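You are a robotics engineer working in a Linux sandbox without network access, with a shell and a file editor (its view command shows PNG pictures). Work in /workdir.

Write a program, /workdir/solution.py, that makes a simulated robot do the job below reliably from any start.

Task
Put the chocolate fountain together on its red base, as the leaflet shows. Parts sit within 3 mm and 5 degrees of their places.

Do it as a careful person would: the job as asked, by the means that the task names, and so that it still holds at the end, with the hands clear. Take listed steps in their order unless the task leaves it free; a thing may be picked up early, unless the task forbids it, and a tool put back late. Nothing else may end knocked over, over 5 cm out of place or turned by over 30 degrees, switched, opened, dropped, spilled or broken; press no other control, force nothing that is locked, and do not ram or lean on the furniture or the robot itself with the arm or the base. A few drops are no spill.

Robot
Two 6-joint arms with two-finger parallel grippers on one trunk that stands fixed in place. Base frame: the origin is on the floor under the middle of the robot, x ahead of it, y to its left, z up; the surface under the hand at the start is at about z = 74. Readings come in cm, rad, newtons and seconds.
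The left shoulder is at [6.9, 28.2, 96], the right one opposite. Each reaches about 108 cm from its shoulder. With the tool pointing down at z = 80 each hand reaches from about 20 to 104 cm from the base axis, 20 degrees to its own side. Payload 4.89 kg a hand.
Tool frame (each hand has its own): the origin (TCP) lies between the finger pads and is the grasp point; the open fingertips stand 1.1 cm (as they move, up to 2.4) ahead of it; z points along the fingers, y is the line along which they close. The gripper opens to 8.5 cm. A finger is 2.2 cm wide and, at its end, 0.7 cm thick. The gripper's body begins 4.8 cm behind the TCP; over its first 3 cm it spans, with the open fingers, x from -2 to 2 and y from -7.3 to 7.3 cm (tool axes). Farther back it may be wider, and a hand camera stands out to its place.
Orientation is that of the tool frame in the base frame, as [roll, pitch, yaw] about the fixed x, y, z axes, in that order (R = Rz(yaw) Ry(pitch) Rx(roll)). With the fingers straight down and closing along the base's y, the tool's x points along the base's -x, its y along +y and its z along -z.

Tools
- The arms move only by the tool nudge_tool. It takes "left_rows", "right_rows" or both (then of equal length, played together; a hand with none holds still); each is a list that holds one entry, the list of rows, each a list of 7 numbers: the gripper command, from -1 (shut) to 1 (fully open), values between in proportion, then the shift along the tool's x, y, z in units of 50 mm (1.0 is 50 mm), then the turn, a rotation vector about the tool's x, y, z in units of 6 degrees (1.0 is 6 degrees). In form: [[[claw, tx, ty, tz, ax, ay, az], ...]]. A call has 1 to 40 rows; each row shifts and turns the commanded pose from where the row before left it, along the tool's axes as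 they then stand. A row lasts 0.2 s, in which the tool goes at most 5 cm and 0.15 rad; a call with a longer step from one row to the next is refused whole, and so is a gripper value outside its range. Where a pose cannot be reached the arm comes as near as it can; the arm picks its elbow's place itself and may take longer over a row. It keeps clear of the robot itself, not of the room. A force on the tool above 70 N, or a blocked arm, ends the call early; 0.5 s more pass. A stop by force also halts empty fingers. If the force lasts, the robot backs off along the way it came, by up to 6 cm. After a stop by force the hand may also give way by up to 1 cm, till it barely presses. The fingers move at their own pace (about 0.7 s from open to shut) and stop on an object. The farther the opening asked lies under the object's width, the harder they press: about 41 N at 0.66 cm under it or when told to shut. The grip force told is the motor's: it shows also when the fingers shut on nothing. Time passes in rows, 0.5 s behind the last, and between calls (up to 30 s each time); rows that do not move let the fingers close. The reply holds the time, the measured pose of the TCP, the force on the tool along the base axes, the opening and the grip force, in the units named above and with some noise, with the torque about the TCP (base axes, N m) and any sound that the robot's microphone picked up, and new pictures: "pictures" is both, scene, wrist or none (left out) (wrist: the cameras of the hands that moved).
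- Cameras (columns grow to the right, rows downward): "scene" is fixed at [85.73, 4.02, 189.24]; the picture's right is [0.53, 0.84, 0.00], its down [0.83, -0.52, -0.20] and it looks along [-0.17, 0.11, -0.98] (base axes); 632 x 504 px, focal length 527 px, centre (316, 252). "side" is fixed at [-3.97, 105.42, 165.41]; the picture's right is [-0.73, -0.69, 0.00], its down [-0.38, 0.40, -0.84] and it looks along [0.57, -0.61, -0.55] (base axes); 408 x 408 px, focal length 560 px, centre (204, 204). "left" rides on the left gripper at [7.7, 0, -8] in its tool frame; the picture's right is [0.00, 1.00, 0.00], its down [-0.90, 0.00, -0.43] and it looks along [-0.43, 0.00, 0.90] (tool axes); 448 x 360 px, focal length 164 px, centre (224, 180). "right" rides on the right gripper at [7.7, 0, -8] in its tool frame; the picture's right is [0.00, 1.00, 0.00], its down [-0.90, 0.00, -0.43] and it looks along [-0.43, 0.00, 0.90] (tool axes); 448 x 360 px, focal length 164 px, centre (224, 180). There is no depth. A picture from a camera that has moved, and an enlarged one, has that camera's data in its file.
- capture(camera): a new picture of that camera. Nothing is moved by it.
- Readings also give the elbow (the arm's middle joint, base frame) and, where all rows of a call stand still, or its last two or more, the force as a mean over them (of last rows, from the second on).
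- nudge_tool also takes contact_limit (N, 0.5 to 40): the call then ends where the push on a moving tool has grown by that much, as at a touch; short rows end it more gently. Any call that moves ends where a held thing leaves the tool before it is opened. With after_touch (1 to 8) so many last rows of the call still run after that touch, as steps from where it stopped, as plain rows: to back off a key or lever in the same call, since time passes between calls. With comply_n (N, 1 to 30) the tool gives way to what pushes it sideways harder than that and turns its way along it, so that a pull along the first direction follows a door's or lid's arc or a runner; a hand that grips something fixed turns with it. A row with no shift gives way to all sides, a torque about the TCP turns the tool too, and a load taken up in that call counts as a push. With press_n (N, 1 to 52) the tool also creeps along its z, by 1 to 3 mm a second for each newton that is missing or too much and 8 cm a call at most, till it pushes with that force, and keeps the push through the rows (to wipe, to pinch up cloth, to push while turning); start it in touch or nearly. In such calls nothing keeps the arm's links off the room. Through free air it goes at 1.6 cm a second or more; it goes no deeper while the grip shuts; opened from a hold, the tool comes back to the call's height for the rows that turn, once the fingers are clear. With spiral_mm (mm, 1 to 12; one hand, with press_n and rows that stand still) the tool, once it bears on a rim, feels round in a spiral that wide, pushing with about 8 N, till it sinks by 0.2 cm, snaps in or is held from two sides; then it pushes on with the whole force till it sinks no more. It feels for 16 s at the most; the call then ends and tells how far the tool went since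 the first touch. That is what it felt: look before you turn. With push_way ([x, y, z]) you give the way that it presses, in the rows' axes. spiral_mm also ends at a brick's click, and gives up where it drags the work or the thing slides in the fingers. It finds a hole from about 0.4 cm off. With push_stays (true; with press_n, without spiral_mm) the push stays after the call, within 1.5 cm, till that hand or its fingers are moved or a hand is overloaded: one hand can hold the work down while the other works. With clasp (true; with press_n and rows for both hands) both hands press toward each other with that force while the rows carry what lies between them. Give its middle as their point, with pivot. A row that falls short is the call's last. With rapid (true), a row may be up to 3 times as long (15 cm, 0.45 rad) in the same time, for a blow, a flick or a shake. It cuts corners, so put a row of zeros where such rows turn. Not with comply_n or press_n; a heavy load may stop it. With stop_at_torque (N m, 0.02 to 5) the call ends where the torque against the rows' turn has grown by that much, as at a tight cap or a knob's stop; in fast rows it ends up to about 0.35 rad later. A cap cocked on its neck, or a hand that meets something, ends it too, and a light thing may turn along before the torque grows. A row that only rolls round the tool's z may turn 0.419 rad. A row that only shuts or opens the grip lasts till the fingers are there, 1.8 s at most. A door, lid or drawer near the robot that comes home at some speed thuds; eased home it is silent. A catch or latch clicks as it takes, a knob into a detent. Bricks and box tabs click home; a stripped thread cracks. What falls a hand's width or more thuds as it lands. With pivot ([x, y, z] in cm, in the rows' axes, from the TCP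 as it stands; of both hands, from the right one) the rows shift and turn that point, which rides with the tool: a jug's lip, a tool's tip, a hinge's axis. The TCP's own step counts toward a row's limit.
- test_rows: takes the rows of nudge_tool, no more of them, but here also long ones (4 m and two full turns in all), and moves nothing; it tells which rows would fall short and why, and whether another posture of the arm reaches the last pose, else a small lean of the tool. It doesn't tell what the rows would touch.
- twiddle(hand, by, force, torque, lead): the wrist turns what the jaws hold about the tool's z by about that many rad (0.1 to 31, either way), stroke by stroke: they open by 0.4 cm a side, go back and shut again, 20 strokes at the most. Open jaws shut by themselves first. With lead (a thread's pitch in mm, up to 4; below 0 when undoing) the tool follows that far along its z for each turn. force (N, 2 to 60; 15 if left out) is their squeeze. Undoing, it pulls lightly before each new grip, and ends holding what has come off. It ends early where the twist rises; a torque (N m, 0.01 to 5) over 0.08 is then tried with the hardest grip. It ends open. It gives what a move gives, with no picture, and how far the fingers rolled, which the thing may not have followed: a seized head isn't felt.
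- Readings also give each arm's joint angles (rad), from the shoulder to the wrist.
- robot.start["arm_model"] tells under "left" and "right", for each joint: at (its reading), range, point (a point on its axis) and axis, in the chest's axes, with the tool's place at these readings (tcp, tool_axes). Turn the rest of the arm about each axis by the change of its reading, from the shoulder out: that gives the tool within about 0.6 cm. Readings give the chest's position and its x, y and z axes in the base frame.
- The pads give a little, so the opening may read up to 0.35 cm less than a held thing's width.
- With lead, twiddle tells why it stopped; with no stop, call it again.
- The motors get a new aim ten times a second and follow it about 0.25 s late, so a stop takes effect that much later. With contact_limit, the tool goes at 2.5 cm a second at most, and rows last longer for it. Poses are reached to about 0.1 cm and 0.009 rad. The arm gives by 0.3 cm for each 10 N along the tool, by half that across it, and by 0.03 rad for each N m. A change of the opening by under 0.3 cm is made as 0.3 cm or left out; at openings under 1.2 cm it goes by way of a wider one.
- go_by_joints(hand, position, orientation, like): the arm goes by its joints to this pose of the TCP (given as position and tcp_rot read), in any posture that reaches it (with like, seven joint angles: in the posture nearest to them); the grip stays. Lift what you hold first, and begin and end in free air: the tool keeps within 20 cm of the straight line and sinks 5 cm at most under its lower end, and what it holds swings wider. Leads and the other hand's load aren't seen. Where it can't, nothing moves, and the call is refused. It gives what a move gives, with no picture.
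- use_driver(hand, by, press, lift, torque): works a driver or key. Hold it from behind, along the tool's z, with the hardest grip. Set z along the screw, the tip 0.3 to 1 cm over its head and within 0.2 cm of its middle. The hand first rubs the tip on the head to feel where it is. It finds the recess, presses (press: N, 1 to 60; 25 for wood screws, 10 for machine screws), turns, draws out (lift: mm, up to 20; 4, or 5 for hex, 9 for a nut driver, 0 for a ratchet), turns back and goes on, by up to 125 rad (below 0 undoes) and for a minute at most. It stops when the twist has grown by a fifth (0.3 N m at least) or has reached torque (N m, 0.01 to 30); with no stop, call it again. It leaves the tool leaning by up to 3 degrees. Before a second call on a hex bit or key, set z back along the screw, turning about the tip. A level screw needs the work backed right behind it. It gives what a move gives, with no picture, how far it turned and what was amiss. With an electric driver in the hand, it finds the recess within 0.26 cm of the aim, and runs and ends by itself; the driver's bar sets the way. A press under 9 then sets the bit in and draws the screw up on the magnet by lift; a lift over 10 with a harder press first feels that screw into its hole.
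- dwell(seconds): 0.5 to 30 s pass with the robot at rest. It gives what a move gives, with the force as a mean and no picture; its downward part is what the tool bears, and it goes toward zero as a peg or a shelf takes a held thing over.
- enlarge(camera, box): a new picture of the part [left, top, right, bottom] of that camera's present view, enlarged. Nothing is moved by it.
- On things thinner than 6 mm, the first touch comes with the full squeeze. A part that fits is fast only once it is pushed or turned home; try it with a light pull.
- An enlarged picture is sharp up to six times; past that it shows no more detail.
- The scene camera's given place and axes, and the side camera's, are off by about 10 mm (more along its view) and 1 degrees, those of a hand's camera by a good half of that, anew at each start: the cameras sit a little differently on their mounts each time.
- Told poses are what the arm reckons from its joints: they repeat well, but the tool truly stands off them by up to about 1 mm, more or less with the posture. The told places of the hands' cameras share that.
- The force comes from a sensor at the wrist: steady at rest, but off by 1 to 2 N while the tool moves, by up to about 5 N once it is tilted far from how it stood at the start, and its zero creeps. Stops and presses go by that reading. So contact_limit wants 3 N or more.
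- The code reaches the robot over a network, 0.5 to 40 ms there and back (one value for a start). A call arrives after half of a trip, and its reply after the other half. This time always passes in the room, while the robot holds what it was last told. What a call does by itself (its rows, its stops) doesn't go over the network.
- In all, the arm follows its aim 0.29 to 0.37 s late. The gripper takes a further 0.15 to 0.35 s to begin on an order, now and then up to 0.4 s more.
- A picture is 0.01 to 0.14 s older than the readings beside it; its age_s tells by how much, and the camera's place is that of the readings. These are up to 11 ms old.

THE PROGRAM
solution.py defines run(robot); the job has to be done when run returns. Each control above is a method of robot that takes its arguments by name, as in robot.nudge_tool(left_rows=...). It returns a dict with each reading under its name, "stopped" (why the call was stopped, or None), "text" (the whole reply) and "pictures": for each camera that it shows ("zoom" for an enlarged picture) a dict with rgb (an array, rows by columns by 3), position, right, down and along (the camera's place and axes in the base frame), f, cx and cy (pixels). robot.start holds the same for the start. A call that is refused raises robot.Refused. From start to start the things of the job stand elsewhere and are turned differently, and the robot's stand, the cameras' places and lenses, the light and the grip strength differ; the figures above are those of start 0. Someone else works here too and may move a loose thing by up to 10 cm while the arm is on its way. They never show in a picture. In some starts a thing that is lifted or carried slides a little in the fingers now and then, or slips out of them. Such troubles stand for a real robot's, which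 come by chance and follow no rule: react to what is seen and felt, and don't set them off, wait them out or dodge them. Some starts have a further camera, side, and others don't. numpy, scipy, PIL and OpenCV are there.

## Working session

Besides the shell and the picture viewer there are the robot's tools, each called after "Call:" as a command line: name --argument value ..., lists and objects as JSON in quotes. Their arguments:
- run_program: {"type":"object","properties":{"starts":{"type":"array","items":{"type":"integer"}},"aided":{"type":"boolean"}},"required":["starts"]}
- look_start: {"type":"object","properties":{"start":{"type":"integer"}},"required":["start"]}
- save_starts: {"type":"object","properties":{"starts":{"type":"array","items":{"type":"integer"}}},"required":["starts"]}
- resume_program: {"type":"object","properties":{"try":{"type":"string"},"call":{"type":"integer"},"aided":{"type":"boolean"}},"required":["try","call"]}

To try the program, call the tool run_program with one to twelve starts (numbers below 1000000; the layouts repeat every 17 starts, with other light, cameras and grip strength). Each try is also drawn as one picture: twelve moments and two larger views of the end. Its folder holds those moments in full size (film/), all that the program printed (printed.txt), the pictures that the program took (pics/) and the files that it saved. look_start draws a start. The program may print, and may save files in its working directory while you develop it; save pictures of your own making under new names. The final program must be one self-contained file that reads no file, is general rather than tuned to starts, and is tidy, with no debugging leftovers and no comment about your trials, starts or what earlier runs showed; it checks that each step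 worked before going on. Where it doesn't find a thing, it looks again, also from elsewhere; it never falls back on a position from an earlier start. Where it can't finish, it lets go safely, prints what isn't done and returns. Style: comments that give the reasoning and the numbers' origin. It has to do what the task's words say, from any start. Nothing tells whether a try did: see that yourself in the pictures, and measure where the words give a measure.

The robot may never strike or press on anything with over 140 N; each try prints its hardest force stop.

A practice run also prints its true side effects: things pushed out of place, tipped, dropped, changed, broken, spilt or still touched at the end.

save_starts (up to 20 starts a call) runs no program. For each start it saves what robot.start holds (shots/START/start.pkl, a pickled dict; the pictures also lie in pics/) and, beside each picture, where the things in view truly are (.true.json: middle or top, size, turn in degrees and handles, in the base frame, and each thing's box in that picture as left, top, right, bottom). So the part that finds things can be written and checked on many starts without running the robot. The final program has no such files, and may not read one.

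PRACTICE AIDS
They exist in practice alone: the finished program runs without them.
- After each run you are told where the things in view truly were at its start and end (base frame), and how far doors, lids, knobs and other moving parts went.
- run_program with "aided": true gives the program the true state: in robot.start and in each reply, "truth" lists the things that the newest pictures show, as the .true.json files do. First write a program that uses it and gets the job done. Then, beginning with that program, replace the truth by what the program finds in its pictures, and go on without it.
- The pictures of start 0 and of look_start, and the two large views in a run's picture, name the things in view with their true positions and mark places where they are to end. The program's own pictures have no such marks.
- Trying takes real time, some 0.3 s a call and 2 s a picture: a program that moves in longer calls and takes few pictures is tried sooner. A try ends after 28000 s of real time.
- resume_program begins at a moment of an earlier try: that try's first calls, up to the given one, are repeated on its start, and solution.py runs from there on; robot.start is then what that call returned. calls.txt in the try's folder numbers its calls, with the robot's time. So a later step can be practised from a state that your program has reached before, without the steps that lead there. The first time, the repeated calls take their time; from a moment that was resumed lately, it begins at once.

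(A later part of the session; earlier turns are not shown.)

```bash
cd /workdir && sed -n 1,520p solution.py
```

```text
"""Put the chocolate fountain together: basin, auger, column, three tiers, crown.

Every part is a turned body, so one kind of model serves all of them: its outline, fitted to the
edges in enlarged pictures.  The fixed camera finds the parts, a hand's camera measures each one
before it is gripped, again in the fingers, and once more on its seat.  Lengths are in cm.
"""
import copy
from collections import Counter, namedtuple
from functools import partial
from itertools import product

import cv2
import numpy as np
from scipy.optimize import least_squares
from scipy.spatial import KDTree
from scipy.spatial.transform import Rotation

UP = np.array([0.0, 0.0, 1.0])
TABLE = 74.0            # given with the task
BOARD = TABLE + 1.0     # the blue board is 1 cm thick
BOARD_HALF = np.array([15.0, 42.0])                 # half its depth and length
TABLE_FROM, TABLE_TO = (-42.0, -60.0), (38.0, 60.0)  # the table's corners, from the board's middle


def unit(v):
    return v / (np.linalg.norm(v, axis=-1, keepdims=True) + 1e-12)


def dot(a, b):
    return (a * b).sum(-1)


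def turn(vector):
    return Rotation.from_rotvec(vector).as_matrix()


def turn_vector(matrix):
    return Rotation.from_matrix(matrix).as_rotvec()


def angle(a, b):
    return float(np.arctan2(np.linalg.norm(np.cross(a, b)), a @ b))


def swing(a, b):
    """The smallest rotation that takes direction a to direction b."""
    axis = np.cross(a, b)
    if np.linalg.norm(axis) < 1e-9:
        axis = np.cross(a, [0.3, 0.5, 0.8])
    return turn(unit(axis) * angle(a, b))


def heading(azimuth):
    return np.stack([np.cos(azimuth), np.sin(azimuth), np.zeros_like(azimuth)], -1)


class Pose:
    """A position p with axes R (as columns), or a stack of them."""

    def __init__(self, p, R=None):
        self.p = np.array(p, float)
        self.R = np.eye(3) if R is None else np.array(R, float)

    def __matmul__(self, other):
        return Pose(self.p + (self.R @ other.p[..., None])[..., 0], self.R @ other.R)

    def __getitem__(self, index):
        return Pose(self.p[index], self.R[index])

    @property
    def z(self):
        return self.R[..., 2]

    def inverse(self):
        return Pose(-self.R.T @ self.p, self.R.T)

    def out(self, points):
        return np.asarray(points) @ self.R.T + self.p

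    def into(self, points):
        return (np.asarray(points) - self.p) @ self.R

    def shifted(self, by):
        return Pose(self.p + by, self.R)

    def turned(self, rotation, about):
        return Pose(about + rotation @ (self.p - about), rotation @ self.R)

    def toward(self, other, share):
        return Pose(self.p + share * (other.p - self.p),
                    turn(share * turn_vector(other.R @ self.R.T)) @ self.R)

    def gap(self, other):
        """How far (cm) and by what angle the other pose is off."""
        return np.linalg.norm(other.p - self.p), np.linalg.norm(turn_vector(other.R @ self.R.T))


# ---------------------------------------------------------------------------------------------
# The things
# ---------------------------------------------------------------------------------------------

class Turned:
    """A turned body.  outline: its cut as (radius, height), counter-clockwise."""

    has_spin = False

    def __init__(self, outline):
        self.outline = np.array(outline, float)
        self.rough = self       # its shape without a flight
        self.views = {}         # edges already worked out for the search
        self.ends = np.roll(self.outline, -1, 0)
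        along = unit(self.ends - self.outline)
        self.normals = np.c_[along[:, 1], -along[:, 0]]
        self.radius, self.height = self.outline.max(0)
        self.middle = np.array([0.0, 0.0, self.height / 2])
        self.reach = np.hypot(self.radius, self.height / 2)
        self._distance = None

    def hull(self, count=12):
        """Points on the outside, enough to frame the body or to find its lowest point."""
        corners = cv2.convexHull(self.rough.outline.astype(np.float32))[:, 0]
        around = heading(np.arange(count) * 2 * np.pi / count)
        return np.vstack([r * around + z * UP for r, z in corners])

    def level(self, lean):
        """How high its middle is when it touches a flat top with its axis at this lean."""
        r, z = (self.rough.outline - [0, self.height / 2]).T
        return (np.multiply.outer(np.sin(lean), r) - np.multiply.outer(np.cos(lean), z)).max(-1)

    def balls(self):
        """Balls that roughly fill the body's hull, as in hand_balls."""
        size = min(self.radius, self.height / 2)
        ring, rise = self.radius - size, self.height - 2 * size
        around = heading(np.linspace(0, 2 * np.pi, int(2 * np.pi * ring / size) + 1, endpoint=False))
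        centres = [share * ring * way + (size + z) * UP for share in (0.0, 0.5, 1.0) for way in around
                   for z in np.linspace(0, rise, int(rise / size) + 1)]
        return np.array([(*centre, size, 0.4 * size) for centre in np.unique(centres, axis=0)])

    def edges(self, eye, step):
        """Points, about step apart, and their tangents, on the edges seen from eye."""
        far, side = np.hypot(eye[0], eye[1]), np.arctan2(eye[1], eye[0])
        points, tangents, outward = [], [], []
        for i, ((r, z), (r1, z1), n) in enumerate(zip(self.outline, self.ends, self.normals)):
            before = self.normals[i - 1]
            if r > 0.05:
                # A corner of the cut shows as a circle if it is sharp (over 21 degrees) or
                # where only one of its two faces looks at the camera.
                count = max(12, int(2 * np.pi * r / step))
                radial = heading(side + (np.arange(count) + 0.5) * 2 * np.pi / count)
                view = np.c_[radial @ eye - r, np.full(count, eye[2] - z)]
                faces = (view @ n > 0).astype(int) + (view @ before > 0)
                radial = radial[(faces == 1) | ((faces == 2) & (n @ before < 0.93))]
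                mean = unit(n + before)
                points.append(r * radial + z * UP)
                tangents.append(np.cross(UP, radial))
                outward.append(mean[0] * radial + mean[1] * UP)
            if n[0] > 0.3 and far > 1e-6:
                # An outer wall shows two lines where the sight grazes it.
                cosine = (r - n[1] * (eye[2] - z) / n[0]) / far
                count = int(np.hypot(r1 - r, z1 - z) / step + 0.5)
                if abs(cosine) < 1 and count:
                    share = (np.arange(count)[:, None] + 0.5) / count
                    for sign in (-1, 1):
                        radial = heading(side + sign * np.arccos(cosine))
                        run = (r1 - r) * radial + (z1 - z) * UP
                        points.append(r * radial + z * UP + share * run)
                        tangents.append(np.tile(unit(run), (count, 1)))
                        outward.append(np.tile(n[0] * radial + n[1] * UP, (count, 1)))
        points, tangents = np.vstack(points), np.vstack(tangents)
        seen = ~self.hides(points + 0.03 * np.vstack(outward), eye)
        return points[seen], tangents[seen]

    def hides(self, points, eye):
        """Which of the points lie behind this body, seen from eye?"""
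        ray = eye - points
        z, dz = points[:, 2:], ray[:, 2:]
        nr, nz = self.normals.T
        nr = np.where(np.abs(nr) < 1e-3, 1e-3, nr)      # a flat face as a very blunt cone
        # Each face is a cone nr * r = e - nz * z, which the ray meets at a quadratic's roots.
        g, dg = nr * self.outline[:, 0] + nz * (self.outline[:, 1] - z), -nz * dz
        a = nr ** 2 * (ray[:, :2] ** 2).sum(1)[:, None] - dg ** 2
        b = nr ** 2 * (ray[:, :2] * points[:, :2]).sum(1)[:, None] - g * dg
        c = nr ** 2 * (points[:, :2] ** 2).sum(1)[:, None] - g ** 2
        root = b * b - a * c
        run = self.ends - self.outline
        hidden = np.zeros(len(points), bool)
        for sign in (-1, 1):
            t = (-b + sign * np.sqrt(np.maximum(root, 0))) / np.where(a == 0, 1e-12, a)
            r = np.hypot(points[:, :1] + t * ray[:, :1], points[:, 1:2] + t * ray[:, 1:2])
            dr, dh = r - self.outline[:, 0], z + t * dz - self.outline[:, 1]
            share = (dr * run[:, 0] + dh * run[:, 1]) / (run ** 2).sum(1)
            hidden |= ((root > 0) & (t > 0) & (t < 1) & (share >= 0) & (share <= 1)
                       & (np.abs(dr * nr + dh * nz) < 0.01)).any(1)
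        return hidden

    def distance(self, points):
        """Distance of points from the body, below zero inside; from a 0.5 mm map of the cut."""
        cell, rim = 0.05, 15.0
        if self._distance is None:
            size = int((self.height + 2 * rim) / cell), int((self.radius + rim) / cell)
            solid = np.zeros(size, np.uint8)
            cv2.fillPoly(solid, [np.round((self.rough.outline + [0, rim]) / cell).astype(np.int32)], 1)
            self._distance = cell * (cv2.distanceTransform(1 - solid, cv2.DIST_L2, 5)
                                     - cv2.distanceTransform(solid, cv2.DIST_L2, 5))
        rows, columns = self._distance.shape
        row = np.clip((points[..., 2] + rim) / cell + 0.5, 0, rows - 1).astype(int)
        column = np.minimum(np.hypot(points[..., 0], points[..., 1]) / cell + 0.5, columns - 1)
        return self._distance[row, column.astype(int)]


class Auger(Turned):
    """Hub, shaft and cap, with a right-handed flight of 8 turns, 1.35 apart and 0.22 thick."""

    has_spin = True

    def __init__(self, on_stand=False):
        self.foot = 0.6 * on_stand
        start = [(0, 0), (2.2, 0), (2.2, 0.5)] if on_stand else [(0, 2.3), (0.5, 2.3), (0.5, 0)]

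        def outline(middle):
            return np.vstack([start, np.add([(0.92, 0), (0.92, 2.2), *middle, (0.7, 13.3), (0.7, 15.1),
                                             (0.61, 15.35), (0.4, 15.6), (0, 15.6)], [0, self.foot])])

        super().__init__(outline([(0.7, 2.4), (0.42, 2.4), (0.42, 13.3)]))
        self.rough = Turned(outline([(1.03, 2.7), (1.03, 13.0)]))
        self.radius = self.rough.radius

    def edges(self, eye, step):
        points, tangents = super().edges(eye, step)
        bare = np.abs(points[:, 2] - self.foot - 7.9) > 5.65        # the flight hides the rest
        around = np.arange(1.0, 16 * np.pi - 1.0, step)
        radial = heading(around)
        rim = 1.05 * radial + (self.foot + 2.7 + 1.35 * around[:, None] / (2 * np.pi)) * UP
        run = unit(1.05 * np.cross(UP, radial) + 1.35 / (2 * np.pi) * UP)
        rim[:, 2] -= 0.22 * (eye[2] > rim[:, 2])        # of its two rims the farther one stands out
        near = radial @ unit(eye * [1, 1, 0]) > -0.1
        return np.vstack([points[bare], rim[near]]), np.vstack([tangents[bare], run[near]])

    def hides(self, points, eye):
        return self.rough.hides(points, eye)


class Leaflet:
    """A card that leans back, toward x, on a flat foot; y runs along its lower edge."""

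    half_width, half_depth, height, lean = 21.0, 9.65, 26.5, np.radians(30)

    def distance(self, points):
        x, y, z = np.moveaxis(points, -1, 0)
        before = z * np.sin(self.lean) - (x + self.half_depth) * np.cos(self.lean)
        return np.maximum.reduce([before, x - self.half_depth, np.abs(y) - self.half_width,
                                  z - self.height])

    def hides(self, points, eye):
        way = points[:, None] + np.arange(0, 45, 1.5)[:, None] * unit(eye - points)[:, None]
        return (self.distance(way) < 0.5).any(1)

    def hull(self):
        face = self.face(np.array([[-1], [1]]), np.array([0, 1]))
        return np.vstack([face, face[::2] * [-1, 1, 1]])

    def face(self, across, up):
        """Points of the printed face: across from -1 to 1, up from 0 to 1."""
        across, up = (np.ravel(share) for share in np.broadcast_arrays(across, up))
        return np.c_[up * self.height * np.tan(self.lean) - self.half_depth,
                     across * self.half_width, up * self.height]


def tier(bore, neck, dome):
    """A dome (its outside, from the rim inward) 0.3 thick, under a neck 1.6 high."""
    foot = dome[-1][1] + 0.35
    under = [(r - 0.15, z - 0.25) for r, z in dome[:0:-1]] + [(dome[0][0] - 0.3, 0)]
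    return Turned([(bore, foot - 0.28), (neck, foot - 0.28)] + under + dome
                  + [(neck, foot), (neck, foot + 1.6), (bore, foot + 1.6)])


UPSIDE_DOWN = 1.9       # a part rests at a greater lean only after a fall


class Thing:
    """What is known of one thing.

    walls: the (radius, from, to) of the walls that fingers can hold, the best first.
    rests: the leans of its axis at which it can lie on a flat top; they follow from its hull.
    righting: leans at which to let it go if it is overturned, so that it tips the right way.
    """

    def __init__(self, name, shape, walls=(), rests=(0.0,), righting=()):
        self.name, self.shape, self.walls = name, shape, walls
        self.rests, self.righting = rests, righting
        self.pose = None        # None: not found
        self.seated = self.fell = False

    @property
    def middle(self):
        return self.pose.out(self.shape.middle)

    @property
    def overturned(self):
        return angle(self.pose.z, UP) > max(self.righting, default=np.pi) + 0.2


def make_things():
    """The outlines are measured, to about 0.3 mm, from circles fitted in views from several sides."""
    base = Turned([(0, 0), (7.52, 0), (7.58, 1.5), (7.38, 3.5), (6.96, 5.3), (6.6, 6.17),
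                   (6.02, 6.85), (1.18, 6.85), (1.18, 8.58), (0.98, 8.8), (0.39, 8.8),
                   (0.39, 10.8), (0.24, 11.0), (0, 11.0)])
    basin = Turned([(1.23, 0), (6.55, 0), (9.44, 2.48), (9.3, 2.68), (8.93, 2.55), (6.45, 0.3),
                    (1.6, 0.3), (1.6, 3.1), (1.23, 3.1)])
    column = Turned([(1.7, 0), (2.47, 0), (2.46, 6.2), (2.15, 6.2), (2.12, 10.4), (1.85, 10.4),
                     (1.82, 14.3), (1.54, 14.3), (1.5, 17.6), (1.16, 17.6), (1.16, 3.6), (1.7, 3.0)])
    crown = Turned([(1.6, 0), (1.95, 0), (1.95, 1.35), (2.7, 2.5), (2.7, 3.5), (2.39, 3.5),
                    (2.39, 2.5), (1.65, 1.5), (1.17, 1.5), (1.17, 1.1), (1.6, 1.1)])
    large = tier(2.19, 2.6, [(6.8, 0), (6.1, 1.17), (5.55, 1.68), (4.0, 2.55)])
    medium = tier(1.89, 2.3, [(5.4, 0), (4.92, 0.93), (4.42, 1.51), (3.3, 2.15)])
    small = tier(1.59, 2.0, [(4.1, 0), (3.75, 0.83), (3.4, 1.33), (2.8, 1.75)])
    stand = Turned([(0, 0), (2.2, 0), (2.2, 0.5), (0.4, 0.6), (0.4, 2.6), (0, 2.6)])
    things = [
        Thing("base", base), Thing("stand", stand), Thing("leaflet", Leaflet()),
        Thing("basin", basin, [(1.6, 0.9, 3.1)]),
        Thing("auger", Auger(), [(0.7, 13.4, 15.6), (1.05, 9.5, 12.5), (1.05, 6.0, 9.0),
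                                 (1.05, 3.0, 6.0), (0.92, 0.0, 2.2)], (0.0, 1.57), (1.57,)),
        Thing("column", column, [(1.51, 14.3, 17.6), (1.81, 10.4, 14.3), (2.11, 6.2, 10.4),
                                 (2.45, 2.0, 6.2)], (0.0, 1.64, np.pi), (1.64,)),
        Thing("large tier", large, [(2.6, 2.9, 4.5)], (0.0, 2.38, np.pi), (0.6, 0.8, 1.0)),
        Thing("medium tier", medium, [(2.3, 2.5, 4.1)], (0.0, 2.26, np.pi), (0.6, 0.8, 1.0)),
        Thing("small tier", small, [(2.0, 2.1, 3.7)], (0.0, 2.12, np.pi), (0.6, 0.8, 1.0)),
        Thing("crown", crown, [(2.7, 1.5, 3.5)], (0.0, 1.28, np.pi), (1.28, 1.55, 1.8)),
    ]
    return {thing.name: thing for thing in things}


# The leaflet's order.  For each part: what guides it, how high it sits on that, how far above
# its seat it is free of all, how far above its seat the play narrows to about 1 mm, and at
# what height in the part its close bore begins.
Seat = namedtuple("Seat", "guide height free tight mouth")
SEATS = {
    "basin": Seat("base", 7.0, 4.0, 1.7, 0.0),
    "auger": Seat("basin", 1.8, 2.2, 2.1, 0.0),
    "column": Seat("basin", 0.4, 17.0, 2.8, 0.0),
    "large tier": Seat("column", 3.55, 14.1, 4.2, 2.62),
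    "medium tier": Seat("column", 8.15, 9.5, 3.9, 2.22),
    "small tier": Seat("column", 12.45, 5.2, 3.3, 1.82),
    "crown": Seat("column", 16.5, 1.1, 1.1, 0.0),
}


# ---------------------------------------------------------------------------------------------
# Pictures, and fitting the things to them
# ---------------------------------------------------------------------------------------------

DISC = cv2.getStructuringElement(cv2.MORPH_ELLIPSE, (7, 7))


class Camera:
    """mount: where the camera truly sits, in the frame that the robot tells for it."""

    def __init__(self, robot, name, hand=None):
        self.robot, self.name, self.hand = robot, name, hand
        self.mount = Pose([0, 0, 0])
        self.first = Picture(robot.start["pictures"][name], self)
        self.on_tool = hand and hand.pose.inverse() @ self.first.told

    def view(self, tool=None, covers=()):
        """A picture with the camera's lens and place alone, to work out what it would show."""
        view = copy.copy(self.first)
        view.covers = list(covers)
        if self.hand:
            view.told = (tool or self.hand.pose) @ self.on_tool
        return view

    def picture(self, covers, points=None, room=0.0):
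        """A new picture, enlarged on these points and some room round them; None if out of view."""
        if points is None:
            return Picture(self.robot.capture(camera=self.name)["pictures"][self.name], self, covers)
        view = self.view()
        pixels = view.project(np.vstack([points + room * way for way in (*np.eye(3), *-np.eye(3))]))
        low, high = np.clip([pixels.min(0), pixels.max(0)], 0, view.size)
        if (high - low).min() < 4:
            return None
        # The box gets the picture's own shape; past six times no more detail shows.
        half = view.size / 2 * np.clip(((high - low) / view.size).max(), 1 / 6, 1)
        middle = np.clip((low + high) / 2, half, view.size - half)
        box = [int(round(edge)) for edge in (*(middle - half), *(middle + half))]
        return Picture(self.robot.enlarge(camera=self.name, box=box)["pictures"]["zoom"], self, covers)


class Picture:
    """One picture with its camera's place: projects points, and finds edges near a model's."""

    def __init__(self, data, camera, covers=()):
        """covers: the (shape, pose) of what may hide a thing in this picture."""
        self.camera, self.covers = camera, list(covers)
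        self.rgb = np.asarray(data["rgb"])
        axes = np.c_[data["right"], data["down"], data["along"]]
        self.told = Pose(data["position"], turn(turn_vector(axes)))
        self.f = data["f"]
        self.centre = np.array([data["cx"], data["cy"]]) - 0.5     # pixel middles are whole
        self.size = np.array(self.rgb.shape[1::-1])
        self._tensor, self._fields = None, {}

    @property
    def pose(self):
        return self.told @ self.camera.mount

    def project(self, points):
        local = self.pose.into(points)
        return self.centre + self.f * local[..., :2] / np.maximum(local[..., 2:], 0.1)

    def ray(self, pixels):
        flat = (np.asarray(pixels, float) - self.centre) / self.f
        return np.concatenate([flat, np.ones_like(flat[..., :1])], -1) @ self.pose.R.T

    def sample(self, image, points):
        """The values that an image of this picture's size has where these points show."""
        u, v = np.moveaxis(np.clip(self.project(points) + 0.5, 0, self.size - 1).astype(int), -1, 0)
        return image[v, u]

    def shows(self, pixels, rim=3):
        return ((pixels > rim) & (pixels < self.size - 1 - rim)).all(-1)

    def scale(self, point):
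        """Pixels for each cm at that point."""
        return self.f / max(self.pose.into(point)[2], 3.0)

    @property
    def tensor(self):
        """The colour gradient's square (xx, xy, yy), in units of the picture's own grain."""
        if self._tensor is None:
            # The root lifts the edges in dark regions; the blur takes out the pixel grain.
            image = cv2.GaussianBlur(np.sqrt(self.rgb.astype(np.float32) + 8) * 16, (0, 0), 0.8)
            gx, gy = cv2.Sobel(image, -1, 1, 0) / 8, cv2.Sobel(image, -1, 0, 1) / 8
            tensor = np.dstack([(gx * gx).sum(2), (gx * gy).sum(2), (gy * gy).sum(2)])
            grain = np.percentile((tensor[..., 0] + tensor[..., 2])[::3, ::3], 40)
            self._tensor = tensor / np.float32(np.clip(grain, 0.7, 4.0))
        return self._tensor

    def field(self, blur):
        """Direction of the edges (doubled angle), 0 to 1 long; blur widens their reach."""
        blur = max(1, round(2 * blur)) / 2
        if blur not in self._fields:
            xx, xy, yy = cv2.split(cv2.GaussianBlur(self.tensor, (0, 0), blur))
            field = (xx - yy + 2j * xy) / (xx + yy + 12)
            field[[0, -1]] = field[:, [0, -1]] = 0
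            self._fields[blur] = field.astype(np.complex64)
        return self._fields[blur]

    def edges(self, shape, pose, others=(), spacing=5.0):
        """Points and tangents of those of the shape's edges that this picture can show."""
        eye, step = self.pose.p, 0.6 * spacing / self.scale(pose.out(shape.middle))
        points, tangents = shape.edges(pose.into(eye), step)
        points, tangents = pose.out(points), tangents @ pose.R.T
        # Thin them out to an even spacing in the picture, so that foreshortened edges count less.
        pixels = self.project(points)
        lengths = np.linalg.norm(self.project(points + step * tangents) - pixels, axis=1) / spacing
        keep = np.diff(np.floor(np.cumsum(np.minimum(lengths, 1))), prepend=0) > 0
        keep &= self.shows(pixels) & (points[:, 2] > TABLE - 0.5)
        points, tangents = points[keep], tangents[keep]
        for cover, place in [*self.covers, *others]:
            if cover is not shape and len(points):
                keep = ~cover.hides(place.into(points + 0.05 * unit(eye - points)), place.into(eye))
                points, tangents = points[keep], tangents[keep]
        return points, tangents

    def trace(self, points, tangents):
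        """The pixels of edge points, and the edges' normals there."""
        pixels = self.project(points)
        run = unit(self.project(points + 0.01 * tangents) - pixels)
        return pixels, np.c_[run[:, 1], -run[:, 0]]

    def rub_out(self, known):
        """Take the edges of these (shape, pose) out of the picture, so that a search passes them by."""
        lines = np.zeros(self.size[::-1], np.uint8)
        for shape, pose in known:
            if isinstance(shape, Turned):
                u, v = (self.project(self.edges(shape, pose, known, 1.5)[0]) + 0.5).astype(int).T
                lines[v, u] = 1
        self.tensor[cv2.dilate(lines, DISC) > 0] = 0
        self._fields = {}

    def share(self, shape, pose, others):
        """How much of the shape's edges is in view, of what would be if nothing hid or cut them."""
        whole = copy.copy(self)
        whole.covers, whole.centre, whole.size = [], self.centre + 5000, self.size + 10000
        shown, every = self.edges(shape, pose, others, 2.0)[0], whole.edges(shape, pose, (), 2.0)[0]
        return len(shown) / max(len(every), 1)

    def nearest_edges(self, pixels, normals, reach):
        """For each pixel, the way along its normal to the likeliest edge, and a weight."""
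        steps = np.arange(-reach - 1, reach + 1.01, 0.5)
        where = (pixels[:, None] + steps[:, None] * normals[:, None]).astype(np.float32)
        beside = (1.2 * normals[:, None, ::-1] * [1, -1]).astype(np.float32)
        xx, xy, yy = np.moveaxis(sum(cv2.remap(self.tensor, where + k * beside, None,
                                               cv2.INTER_LINEAR) for k in (-1, 0, 1)) / 3, 2, 0)
        nx, ny = normals[:, :1], normals[:, 1:]
        across = np.maximum(xx * nx * nx + 2 * xy * nx * ny + yy * ny * ny, 0)
        # An edge counts if it stands out from the grain and runs the way the model's does.
        worth = (across / (xx + yy + 1e-6)) ** 4 * across / (across + 8)
        level = np.sqrt(across)
        before, here, after = level[:, :-4], level[:, 2:-2], level[:, 4:]
        peak = (here >= level[:, 1:-3]) & (here > level[:, 3:-1]) & (2 * here > before + after)
        merit = peak * worth[:, 2:-2] * here ** 0.25 * np.exp(-(steps[2:-2] / reach) ** 2)
        best = np.arange(len(pixels)), merit.argmax(1)
        bend = np.maximum(2 * here[best] - before[best] - after[best], 1e-6)
        way = steps[2:-2][best[1]] + np.clip(0.5 * (after[best] - before[best]) / bend, -0.5, 0.5)
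        return way, peak[best] * worth[:, 2:-2][best]

    def support(self, shape, pose, others=()):
        """Share of the shape's visible edges that the picture bears out; less if few of them show."""
        pixels, normals = self.trace(*self.edges(shape, pose, others))
        if len(pixels) == 0:
            return 0.0
        way, worth = self.nearest_edges(pixels, normals, 2)
        # Edges that fall on one line, as those of a rim seen edge-on, count as one.
        weights = 1 / KDTree(pixels).query_ball_point(pixels, 2.0, return_length=True)
        met = weights * (worth > 0.3) * (np.abs(way) < 1.25)
        # Any straight line can meet such a rim, so the share in the worst direction counts, too.
        shares = np.linalg.solve((normals.T * weights) @ normals + 1e-6 * np.eye(2),
                                 (normals.T * met) @ normals)
        return min(met.sum() / max(weights.sum(), 60), 1.4 * np.linalg.eigvals(shares).real.min())
```

```bash
cd /workdir && sed -n 520,1010p solution.py
```

```text
        return min(met.sum() / max(weights.sum(), 60), 1.4 * np.linalg.eigvals(shares).real.min())

    def agreement(self, shape, pose):
        """Like support, but it tells a near miss from a wide one."""
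        pixels, normals = self.trace(*self.edges(shape, pose))
        u, v = (pixels + 0.5).astype(int).T
        return (self.field(2)[v, u] * (normals[:, 0] - 1j * normals[:, 1]) ** 2).real.sum()


def fit(picture, shape, pose, expected, spread, others, reaches):
    """Move the pose till the shape's edges meet the picture's.

    spread: how far it may be from expected: sideways and in height (cm), and in lean (rad).
    others: the (shape, pose) of further things that may hide it.
    Gauss-Newton, with the edges sought anew in each round, as far as reaches (pixels) tell.
    """
    spread = np.array([spread[0], spread[0], spread[1]] + [spread[2]] * 3)
    eye = picture.pose
    points, tangents = picture.edges(shape, pose, others)
    own_points, own_tangents = pose.into(points), tangents @ pose.R
    for reach in reaches if len(points) > 5 else ():
        points = pose.out(own_points)
        pixels, normals = picture.trace(points, own_tangents @ pose.R.T)
        way, worth = picture.nearest_edges(pixels, normals, reach)
        local, middle = eye.into(points), pose.out(shape.middle)
        pull = np.c_[normals, -dot(normals, local[:, :2]) / local[:, 2]] * picture.f / local[:, 2:]
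        pull = pull @ eye.R.T                   # pixels for each cm that a point moves
        rows = np.c_[pull, np.cross(points - middle, pull)]
        tie = np.diag(1 / spread)
        if shape.has_spin:
            tie[3:, 3:] = tie[3:, 3:] @ (np.eye(3) - 0.999 * np.outer(pose.z, pose.z))
        off = np.r_[expected.out(shape.middle) - middle, turn_vector(swing(pose.z, expected.z))]
        step = np.zeros(6)
        for width in (reach, reach / 2, reach / 3, reach / 3):
            # Wrong matches fade out.  Neighbouring points err alike, hence the low weight.
            weight = 0.3 * worth / (1 + ((way - rows @ step) / width) ** 2) ** 2
            step = np.linalg.solve(tie.T @ tie + rows.T @ (weight[:, None] * rows),
                                   tie.T @ (off / spread) + rows.T @ (weight * way))
        pose = pose.turned(turn(step[3:]), middle).shifted(step[:3])
    return pose


# ---------------------------------------------------------------------------------------------
# Searching a picture
# ---------------------------------------------------------------------------------------------

def view_of(shape, elevation, far, count=72):
    """Edge points and tangents as seen from so many 5-degree steps off the axis, x to the eye."""
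    far = 2 ** (round(2 * np.log2(far)) / 2)
    if (elevation, far) not in shape.views:
        off = np.radians(5 * elevation + 2.5)
        eye = shape.middle + far * np.array([np.sin(off), 0, np.cos(off)])
        points, tangents = shape.edges(eye, 0.3)
        # Spread them evenly over the picture, so that edges which fall on one line count as one.
        flat = (points - shape.middle) @ turn([0, off, 0])
        flat = flat[:, :2] / (far - flat[:, 2:])
        some, apart = [], np.full(len(points), np.inf)
        for _ in range(count):
            some.append(apart.argmax())
            apart = np.minimum(apart, np.linalg.norm(flat - flat[some[-1]], axis=1))
        shape.views[elevation, far] = (np.float32(points[some] - shape.middle),
                                       np.float32(tangents[some]))
    return shape.views[elevation, far]


def alignment(picture, points, tangents, poses, blur):
    """For each of many poses: how well the picture's edges run along these (at most 1)."""
    field, eye, scores = picture.field(blur), picture.pose, []
    points, tangents = np.float32(points), np.float32(tangents)
    for first in range(0, len(poses.p), 1000):
        some = poses[first:first + 1000]
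        frames = np.float32(some.R.transpose(0, 2, 1) @ eye.R)
        local, run = points @ frames + np.float32(eye.into(some.p))[:, None], tangents @ frames
        depth = np.maximum(local[..., 2], 1.0)
        x, y = local[..., 0] / depth, local[..., 1] / depth
        way = ((run[..., 0] - x * run[..., 2]) + 1j * (y * run[..., 2] - run[..., 1])) ** 2
        u = np.clip(x * picture.f + (picture.centre[0] + 0.5), 0, picture.size[0] - 1)
        v = np.clip(y * picture.f + (picture.centre[1] + 0.5), 0, picture.size[1] - 1)
        along = -(field[v.astype(int), u.astype(int)] * way).real / (np.abs(way) + 1e-9)
        scores.append(along.mean(1))
    return np.concatenate(scores)


def match(picture, shape, middles, axes, blur):
    """The alignment of a shape in plain view, with any of these middles and axes."""
    to_eye = picture.pose.p - middles
    elevations = np.arccos(np.clip(dot(unit(to_eye), axes), -0.9999, 0.9999)) // np.radians(5)
    beside = unit(np.cross(axes, to_eye))
    poses = Pose(middles, np.stack([np.cross(beside, axes), beside, axes], -1))
    far = np.median(np.linalg.norm(to_eye, axis=1))
    scores = np.zeros(len(middles))
    for elevation in np.unique(elevations):
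        chosen = elevations == elevation
        scores[chosen] = alignment(picture, *view_of(shape, elevation, far), poses[chosen], blur)
    return scores


def climb(rate, middles, axes, spread, scale, rounds=7, tries=24):
    """Improve each pose, as rate scores it, by random steps that shrink from the size of spread."""
    random = np.random.default_rng(0)
    every = np.arange(len(middles))
    for size in 0.65 ** np.arange(rounds):
        steps = size * random.normal(size=(len(middles), tries, 6))
        steps[:, 0] = 0
        new_middles = middles[:, None] + steps[..., :3] * [spread[0], spread[0], spread[1]]
        new_axes = unit(axes[:, None] + steps[..., 3:] * spread[2])
        scores = rate(new_middles.reshape(-1, 3), new_axes.reshape(-1, 3),
                      min(0.5 * size * spread[0] * scale, 5)).reshape(-1, tries)
        best = every, scores.argmax(1)
        middles, axes = new_middles[best], new_axes[best]
    return middles, axes, scores[best]


def best_apart(middles, scores, count, apart):
    """Indices of the highest scores whose places lie apart."""
    order, chosen = np.argsort(-scores)[:4000], []
    while len(order) and len(chosen) < count:
        chosen.append(order[0])
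        order = order[np.linalg.norm(middles[order] - middles[order[0]], axis=1) > apart]
    return chosen


def posed(shape, middle, axis, like=None):
    """The pose with this middle and axis, spun about the axis as little as may be from like."""
    like = np.eye(3) if like is None else like.R
    axes = swing(like[:, 2], axis) @ like
    return Pose(middle - axes @ shape.middle, axes)


def shortlist(picture, shape, middles, axes, spread, climbers):
    """The likeliest few (score, pose) near these middles and axes, which lie about spread apart."""
    if not len(middles):
        return []
    scale = picture.scale(middles[0])
    scores = match(picture, shape, middles, axes, min(0.65 * spread[0] * scale, 5))
    best = best_apart(middles + 4 * axes, scores, climbers, 2.4 * spread[0])
    rate = partial(match, picture, shape)
    middles, axes, scores = climb(rate, middles[best], axes[best], spread, scale)
    return [(scores[i], posed(shape, middles[i], axes[i]))
            for i in best_apart(middles + 2 * axes, scores, 6, 2.0)]


def sweep(picture, shape, lean, spots):
    """The two likeliest (score, pose) of a shape with this lean and its middle at one of the spots."""
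    ways = np.zeros(1)
    if 0.1 < lean < 3.0:
        ways = np.radians(np.arange(0, 360, 5 if shape.height > 8 else 30))     # it lies
        spots = spots[::len(spots) // 600 + 1]
    axes = np.repeat(np.sin(lean) * heading(ways) + np.cos(lean) * UP, len(spots), 0)
    # A short part may lean by 20 degrees on the board's edge.
    return shortlist(picture, shape, np.tile(spots, (len(ways), 1)), axes,
                     (0.3, 0.4, 0.15 if shape.height < 8 else 0.04), 24 if len(ways) == 1 else 60)[:2]


def tumbled(picture, shape, middles, axes):
    """The likeliest (score, pose) near these middles and axes, which are drawn at random."""
    # Seen end on, a long part is a few circles that fit too many things; another view has to find it.
    told = (np.abs(dot(axes, unit(middles - picture.pose.p))) < 0.85) | (shape.height < 8)
    return shortlist(picture, shape, middles[told], axes[told], (0.4, 0.8, 0.6 / shape.reach), 200)


def scatter(picture, shape, spots):
    """The likeliest (score, pose) of a shape that leans any way, up to 3 cm over one of the spots."""
    random = np.random.default_rng(0)
    count = len(spots) * (400 if shape.height > 8 else 200)
    axes = unit(random.normal(size=(count, 3)))
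    axes[::8] = UP
    middles = spots[random.integers(len(spots), size=count)] + random.uniform(-0.25, 0.25, (count, 3))
    middles[:, 2] += shape.level(np.arccos(axes[:, 2])) + random.uniform(-0.5, 3.0, count)
    return tumbled(picture, shape, middles, axes)


def pin_down(picture, shape, expected, spread, others=()):
    """Find a shape near where it is expected.  Returns its pose and the picture's support of it."""
    def rate(middles, axes, blur):
        return alignment(picture, points[some] - middle, tangents[some],
                         Pose(middles, turn(np.cross(expected.z, axes))), blur)

    def refined(pose, reaches):
        if shape.has_spin:
            spun = [pose @ Pose([0, 0, 0], turn(spin * UP)) for spin in np.arange(16) * np.pi / 8]
            pose = max(spun, key=lambda p: picture.agreement(shape, p))
        pose = fit(picture, shape, pose, expected, spread, others, reaches)
        return picture.support(shape, pose, others), pose

    middle = expected.out(shape.middle)
    scale = picture.scale(middle)
    points, tangents = picture.edges(shape.rough, expected, others)
    if len(points) < 10:
        return expected, 0.0
    some = np.linspace(0, len(points) - 1, 100).astype(int)
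    steps = np.random.default_rng(0).normal(size=(int(np.clip(5000 * spread[0], 1000, 6000)), 6))
    middles = middle + steps[:, :3] * [spread[0], spread[0], 0.6 * spread[1]]
    axes = unit(expected.z + steps[:, 3:] * 0.6 * spread[2])
    reach = np.clip(0.2 * spread[0], 0.06, 0.25)
    best = best_apart(middles, rate(middles, axes, min(0.6 * reach * scale, 6)), 24, reach)
    middles, axes, scores = climb(rate, middles[best], axes[best],
                                  (reach, 0.4 * spread[1], 0.4 * spread[2]), scale)
    starts = [posed(shape, middles[i], axes[i], expected) for i in best_apart(middles, scores, 3, 0.12)]
    results = [refined(pose, reaches) for pose in starts + [expected]
               for reaches in ((6, 4, 3, 2, 2), (2, 2, 2))]
    # Close edges can be taken for their neighbours, which shows as a wrong distance.
    _, pose = max(results, key=lambda result: result[0])
    sight = pose.out(shape.middle) - picture.pose.p
    results += [refined(pose.shifted(share * sight), (3, 2, 2, 2))
                for share in (-0.016, -0.008, 0, 0.008, 0.016)]
    support, pose = max(results, key=lambda result: result[0])
    return pose, support


def warmth(picture):
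    """How red against blue each pixel is: about 0.55 on the wood, -0.45 on the board."""
    rgb = cv2.GaussianBlur(picture.rgb, (0, 0), 1.0).astype(np.float32) + 8
    return np.log(rgb[..., 0] / rgb[..., 2]), rgb[..., 0]


def find_board(picture):
    """The pose, y along it, of the largest blue patch if that has the board's size, or None."""
    _, labels, stats, _ = cv2.connectedComponentsWithStats(np.uint8(warmth(picture)[0] < -0.12))
    for label in 1 + np.argsort(-stats[1:, cv2.CC_STAT_AREA])[:4]:
        rays = picture.ray(np.argwhere(labels == label)[:, ::-1])
        points = picture.pose.p + rays * (BOARD - picture.pose.p[2]) / rays[:, 2:]
        middle, size, way = cv2.minAreaRect(np.float32(points[:, :2]))
        if np.abs(np.sort(size) / 2 - BOARD_HALF).max() < 5:
            way = (way + 90 * (size[0] > size[1]) + 90) % 180 - 90
            return Pose([*middle, TABLE], turn(np.radians(way) * UP))
    return None


def find_leaflet(picture, shape, paper, board):
    """The pose at which paper (a mask) fills the leaflet's face and goes no farther."""
    paper = cv2.morphologyEx(np.uint8(paper), cv2.MORPH_CLOSE, np.ones((9, 9), np.uint8))  # the print
    paper = cv2.GaussianBlur(2 * np.float32(paper) - 1, (0, 0), 1.5)
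    paper[[0, -1]] = paper[:, [0, -1]] = 0
    line, ends = np.linspace(0, 1, 9), np.array([[-1.0], [1.0]])
    inside = np.vstack([shape.face(1.9 * line - 0.95, np.array([[0.03], [0.35], [0.65], [0.97]])),
                        shape.face(0.96 * ends, line)])
    beyond = np.vstack([shape.face(2 * line - 1, np.array([[-0.04], [1.04]])),
                        shape.face(1.05 * ends, line)])
    points, weights = np.vstack([inside, beyond]), np.r_[np.ones(len(inside)), -np.ones(len(beyond))]
    random = np.random.default_rng(0)
    guesses = random.uniform([10, -50, -0.6], [38, 50, 0.6], (12000, 3))     # behind the board
    for size in 0.6 ** np.arange(6):
        poses = board @ Pose(guesses * [1, 1, 0], turn(guesses * UP))
        scores = picture.sample(paper, poses.p[:, None] + points @ poses.R.transpose(0, 2, 1)) @ weights
        best = np.argsort(-scores)[:20]
        guesses = np.repeat(guesses[best], 100, 0) + size * random.normal(size=(2000, 3)) * [2, 2, 0.08]
    return poses[best[0]]


# ---------------------------------------------------------------------------------------------
# The arms' geometry
# ---------------------------------------------------------------------------------------------

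OPEN = 8.5
# Link lengths, read off robot.start["arm_model"].
UPPER_ARM, FOREARM, SIDESTEP, WRIST, HAND = 42.5, 39.2, 13.4, 10.0, 24.2


def fingertip(opening):
    """How far the tips stand ahead of the TCP: 1.1 open, 2.4 shut, on a 5.7 cm link's arc."""
    return np.sqrt(5.715 ** 2 - (opening / 2 - 0.59) ** 2) - 3.29


def hand_balls(opening):
    """Balls that fill the gripper and its camera: (x, y, z, radius, room to keep), tool frame.

    The sizes are the task's, and behind the palm as the pictures show them.
    """
    tip, half = fingertip(opening), opening / 2
    balls = []
    for side in (-1, 1):
        for x in (-0.75, 0.0, 0.75):        # pads: 2.2 wide, 0.7 thick
            balls += [(x, side * (half + 0.35), tip - back, 0.38, 0.05)
                      for back in (0.35, 1.0, 1.7, 2.4, 3.1)]
        for x in (-0.5, 0.5):               # the fingers' backs and their links to the body
            balls += [(x, side * (half + 0.8), tip - 1.9, 0.6, 0.1),
                      (x, side * (half + 1.0), tip - 3.1, 0.7, 0.1)]
        for x in (-0.9, 0.9):
            for share in (0.0, 0.33, 0.67, 1.0):
                z = (1 - share) * (tip - 4.6) - share * 7.6
                balls += [(x, side * ((1 - share) * (half + 0.8) + share * 1.6), z, 1.0, 0.3),
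                          (x, side * ((1 - share) * (half + 2.1) + share * (half / 2 + 3.9)),
                           z - 0.9 * share, 1.0, 0.3)]
    balls += [(x, y, -5.9, 1.1, 0.3) for x in (-1.0, 1.0) for y in (-1.4, 0.0, 1.4)]    # palm
    balls += [(0, 0, -8.2, 3.0, 0.5), (0, 0, -10.6, 3.9, 0.5), (0, 0, -13.2, 3.9, 0.6),
              (0, 0, -16.5, 4.0, 0.8), (0, 0, -20.0, 4.1, 1.0)]
    balls += [(-4.2, y, z, 1.6, 0.4) for y in (-1.0, 1.0) for z in (-8.2, -10.4)]   # box at its back
    balls += [(4.7, 0, -11.0, 1.1, 0.4), (6.2, 0, -10.3, 1.1, 0.4), (8.3, 0, -9.1, 2.1, 0.4)]  # camera
    return np.array(balls)


class Balls:
    """Part of the robot, as something that hides things or is in the way."""

    def __init__(self, centres, radii):
        self.centres, self.radii = centres, radii

    def distance(self, points):
        return (np.linalg.norm(points[..., None, :] - self.centres, axis=-1) - self.radii).min(-1)

    def hides(self, points, eye):
        to_ball = self.centres - eye
        far = np.linalg.norm(to_ball, axis=1)
        along = unit(points - eye) @ to_ball.T
        # A little more than their size closes the gaps between the balls.
        hit = (far ** 2 - along ** 2 < (self.radii + 0.15) ** 2) & (far > self.radii + 2.0)
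        return (hit & (along > 0) & (along < np.linalg.norm(points - eye, axis=1)[:, None])).any(1)


class Arm:
    """Kinematics in the posture that the arms start in: elbow up, wrist not flipped.

    Joints: turn, shoulder, elbow, and the wrist's pitch, side swing and roll.
    """

    def __init__(self, name, start):
        model = start["arm_model"][name]
        self.name, self.side = name, 1 if name == "left" else -1
        self.shoulder = np.array(start["chest position"]) + model["point"][0]
        self.limits = np.delete(model["range"], 2, 0) + [0.12, -0.12]
        self.limits[0, 1] = 0.85        # from 0.92 inward the trunk or the other arm is in the way
        self.limits[2, 0] = 0.3         # not stretched out straight
        self.limits[4] = 0.33, np.pi - 0.33     # nor near the wrist's singular places

    def joints(self, tool):
        """The joint angles for poses of the tool, and how far they stay from their limits."""
        reach = tool.p - HAND * tool.z - self.shoulder
        far = np.maximum(np.hypot(reach[..., 0], reach[..., 1]), SIDESTEP)
        azimuth = np.arctan2(reach[..., 1], reach[..., 0]) + self.side * np.arcsin(SIDESTEP / far)
        ahead, left = heading(azimuth), heading(azimuth + np.pi / 2)
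        pitch = np.arctan2(-dot(tool.z, ahead), -tool.z[..., 2])
        link = ahead * np.cos(pitch)[..., None] - UP * np.sin(pitch)[..., None]
        out, up = dot(reach - WRIST * link, ahead), (reach - WRIST * link)[..., 2]
        elbow = np.arccos(np.clip((out ** 2 + up ** 2 - UPPER_ARM ** 2 - FOREARM ** 2)
                                  / (2 * UPPER_ARM * FOREARM), -1, 1))
        lift = np.arctan2(out, up) - np.arctan2(FOREARM * np.sin(elbow),
                                                UPPER_ARM + FOREARM * np.cos(elbow))
        x = tool.R[..., 0]
        q = np.stack([-self.side * azimuth, lift, elbow, lift + elbow - pitch,
                      np.arccos(np.clip(-self.side * dot(tool.z, left), -1, 1)),
                      np.arctan2(self.side * dot(x, np.cross(tool.z, link)), -dot(x, link))], -1)
        slack = np.minimum(q - self.limits[:, 0], self.limits[:, 1] - q).min(-1)
        return q, np.where(far > SIDESTEP + 10, slack, -1.0)

    def frames(self, q):
        """For rows of joint angles: the tool's poses, and the centres of balls that fill the links."""
        q = np.atleast_2d(q).T[..., None]
        ahead, left = heading(-self.side * q[0, :, 0]), heading(np.pi / 2 - self.side * q[0, :, 0])
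        inward = -self.side * left

        def lean(by):
            return ahead * np.sin(by) + UP * np.cos(by)

        elbow = self.shoulder + UPPER_ARM * lean(q[1])
        forearm_end = elbow + FOREARM * lean(q[1] + q[2])
        link = lean(q[1] + q[2] - q[3] + np.pi / 2)
        wrist = forearm_end + SIDESTEP * inward
        centre = wrist + WRIST * link
        z = lean(q[1] + q[2] - q[3] + np.pi) * np.sin(q[4]) + inward * np.cos(q[4])
        x = self.side * np.cross(z, link) * np.sin(q[5]) - link * np.cos(q[5])
        balls = [elbow + share * (forearm_end - elbow) for share in np.arange(0, 1.01, 0.125)]
        balls += [forearm_end + by * inward for by in (-2.0, 4.5, 9.0, SIDESTEP)]
        balls += [wrist - 2 * link, wrist + 5 * link, centre, centre - 2 * z]
        # The upper arm runs on the inner side of the forearm.
        balls += [elbow + by * inward for by in (2.0, 9.0, 16.0)]
        balls += [elbow + SIDESTEP * inward - back * lean(q[1]) for back in (7, 14, 21, 28, 35)]
        return Pose(centre + HAND * z, np.stack([x, np.cross(z, x), z], -1)), np.stack(balls, 1)

    def balls(self, q, hand):
        """Centres (for each row of q), radii and room to keep, of the links and the hand's balls."""
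        tool, links = self.frames(q)
        centres = np.concatenate([tool.p[:, None] + hand[:, :3] @ tool.R.transpose(0, 2, 1), links], 1)
        # The forearm and wrist are about 9 cm thick, the upper arm 12.
        return centres, np.r_[hand[:, 3], [4.6] * 17, [6.0] * 8], np.r_[hand[:, 4], [1.2] * 25]


# ---------------------------------------------------------------------------------------------
# Moving a hand
# ---------------------------------------------------------------------------------------------

BACK_OFF = 9.0          # a grip is looked at from this far


def backed_off(tool, by=BACK_OFF):
    """Halfway between up and backward: the fingers part from the thing, and the camera sees it."""
    return tool.shifted(by * unit(UP - tool.z))


class Mishap(Exception):
    """A step did not work out; the part is looked for and tried again."""


class Hand(Arm):
    """One arm of the robot.  pose: where the tool is.  aim: where it was last told to be."""

    def __init__(self, robot, name):
        super().__init__(name, robot.start)
        self.robot = robot
        self.read(robot.start)
        self.aim, self.asked, self.gape = self.pose, OPEN, OPEN
        self.camera = Camera(robot, name, self)
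        self.load, self.held = None, None       # the thing in the fingers, and its pose in the tool
        self.thinnest = 0.0                     # an opening under this is not the load's
        # Beside the table's front corner the arm hides nothing from the fixed camera.
        self.rest = Pose([30, 62 * self.side, 112], turn(0.7 * self.side * UP) @ np.diag([-1, 1, -1]))

    def read(self, reply):
        def reading(key):
            return np.array(reply[f"{self.name}_{key}"])

        axes = Rotation.from_euler("xyz", reading("tcp_rot")).as_matrix()
        self.pose = Pose(reading("position"), axes)
        self.q = np.delete(reading("joint angles"), 2)
        self.opening, self.force = float(reading("opening")), reading("wrist_force")

    def follow(self, poses, **options):
        """Pass through the poses, one row each.  Returns why the robot stopped early, or None."""
        for first in range(0, len(poses), 40):
            aims = [self.aim, *poses[first:first + 40]]
            steps = [before.inverse() @ after for before, after in zip(aims, aims[1:])]
            rows = [[2 * self.asked / OPEN - 1, *(step.p / 5).tolist(),
                     *(turn_vector(step.R) / np.radians(6)).tolist()] for step in steps]
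            reply = self.robot.nudge_tool(**{f"{self.name}_rows": [rows]}, pictures="none", **options)
            self.aim = aims[-1]
            self.read(reply)
            far, askew = self.pose.gap(self.aim)
            stopped = reply["stopped"] or ("it fell short" if far > 1.5 or askew > 0.1 else None)
            if stopped:
                self.aim = self.pose
            if self.load:
                self.check_load(stopped or "")
            if stopped:
                return stopped
        return None

    def take(self, thing):
        self.load, self.held = thing, self.pose.inverse() @ thing.pose
        # Each guide is at least 0.6 thinner than the part's thinnest wall.
        self.thinnest = min(self.opening, 2 * min(thing.walls)[0]) - 0.6

    def check_load(self, stopped):
        """Carry the load's pose along.  If it is lost, the fingers may now be on its guide instead."""
        load = self.load
        load.pose = self.pose @ self.held
        if "left the tool" in stopped or self.opening < self.thinnest:
            load.pose, load.fell = None, True
            self.let_go()
            raise Mishap(f"the {load.name} slipped out of the fingers")

    def straight(self, goal, step=2.0, **options):
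        """Go in a straight line; two still rows let the arm, which follows 0.3 s late, settle."""
        far, askew = self.aim.gap(goal)
        count = int(max(far / step, askew / 0.07)) + 1
        return self.follow([self.aim.toward(goal, (k + 1) / count) for k in range(count)] + [goal] * 2,
                           **options)

    def by_joints(self, corners):
        """Go from one set of joint angles to the next, easing in and out."""
        q = np.vstack([np.linspace(a, b, 60) for a, b in zip(corners, corners[1:])])
        tools = self.frames(q)[0]
        shifts = np.linalg.norm(np.diff(tools.p, axis=0), axis=1)
        turns = np.linalg.norm(turn_vector(tools.R[1:] @ tools.R[:-1].transpose(0, 2, 1)), axis=1)
        pace = 0.75 if self.load else 0.9       # of the 5 cm and 0.15 rad that a row may take
        rows = np.r_[0, np.cumsum(np.maximum(shifts / 5, turns / 0.15) / pace + 1e-9)]
        count = int(rows[-1]) + 3
        speeds = np.minimum(np.minimum(np.arange(count) + 1, count - np.arange(count)), 3)
        marks = rows[-1] * np.cumsum(speeds) / speeds.sum()
        tools = self.frames(np.transpose([np.interp(marks, rows, joint) for joint in q.T]))[0]
        # The model and the readings differ by a hair; the first row takes that up.
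        stopped = self.follow([tools[k] for k in range(count)] + [tools[-1]] * 2)
        if stopped:
            raise Mishap(f"the {self.name} arm stopped on its way: {stopped}")

    def set_opening(self, opening):
        self.asked = opening
        self.follow([self.aim])

    def let_go(self):
        """Open as wide as on the way in, and back off, slowly at first."""
        self.load = None
        self.set_opening(self.gape)
        self.straight(backed_off(self.aim, 2.0), 0.7)
        self.straight(backed_off(self.aim, BACK_OFF - 2.0))


# ---------------------------------------------------------------------------------------------
# Keeping track of the things
# ---------------------------------------------------------------------------------------------

# Support of a thing that counts as seen.  Chrome mirrors the wood, which can make half of an outline
```

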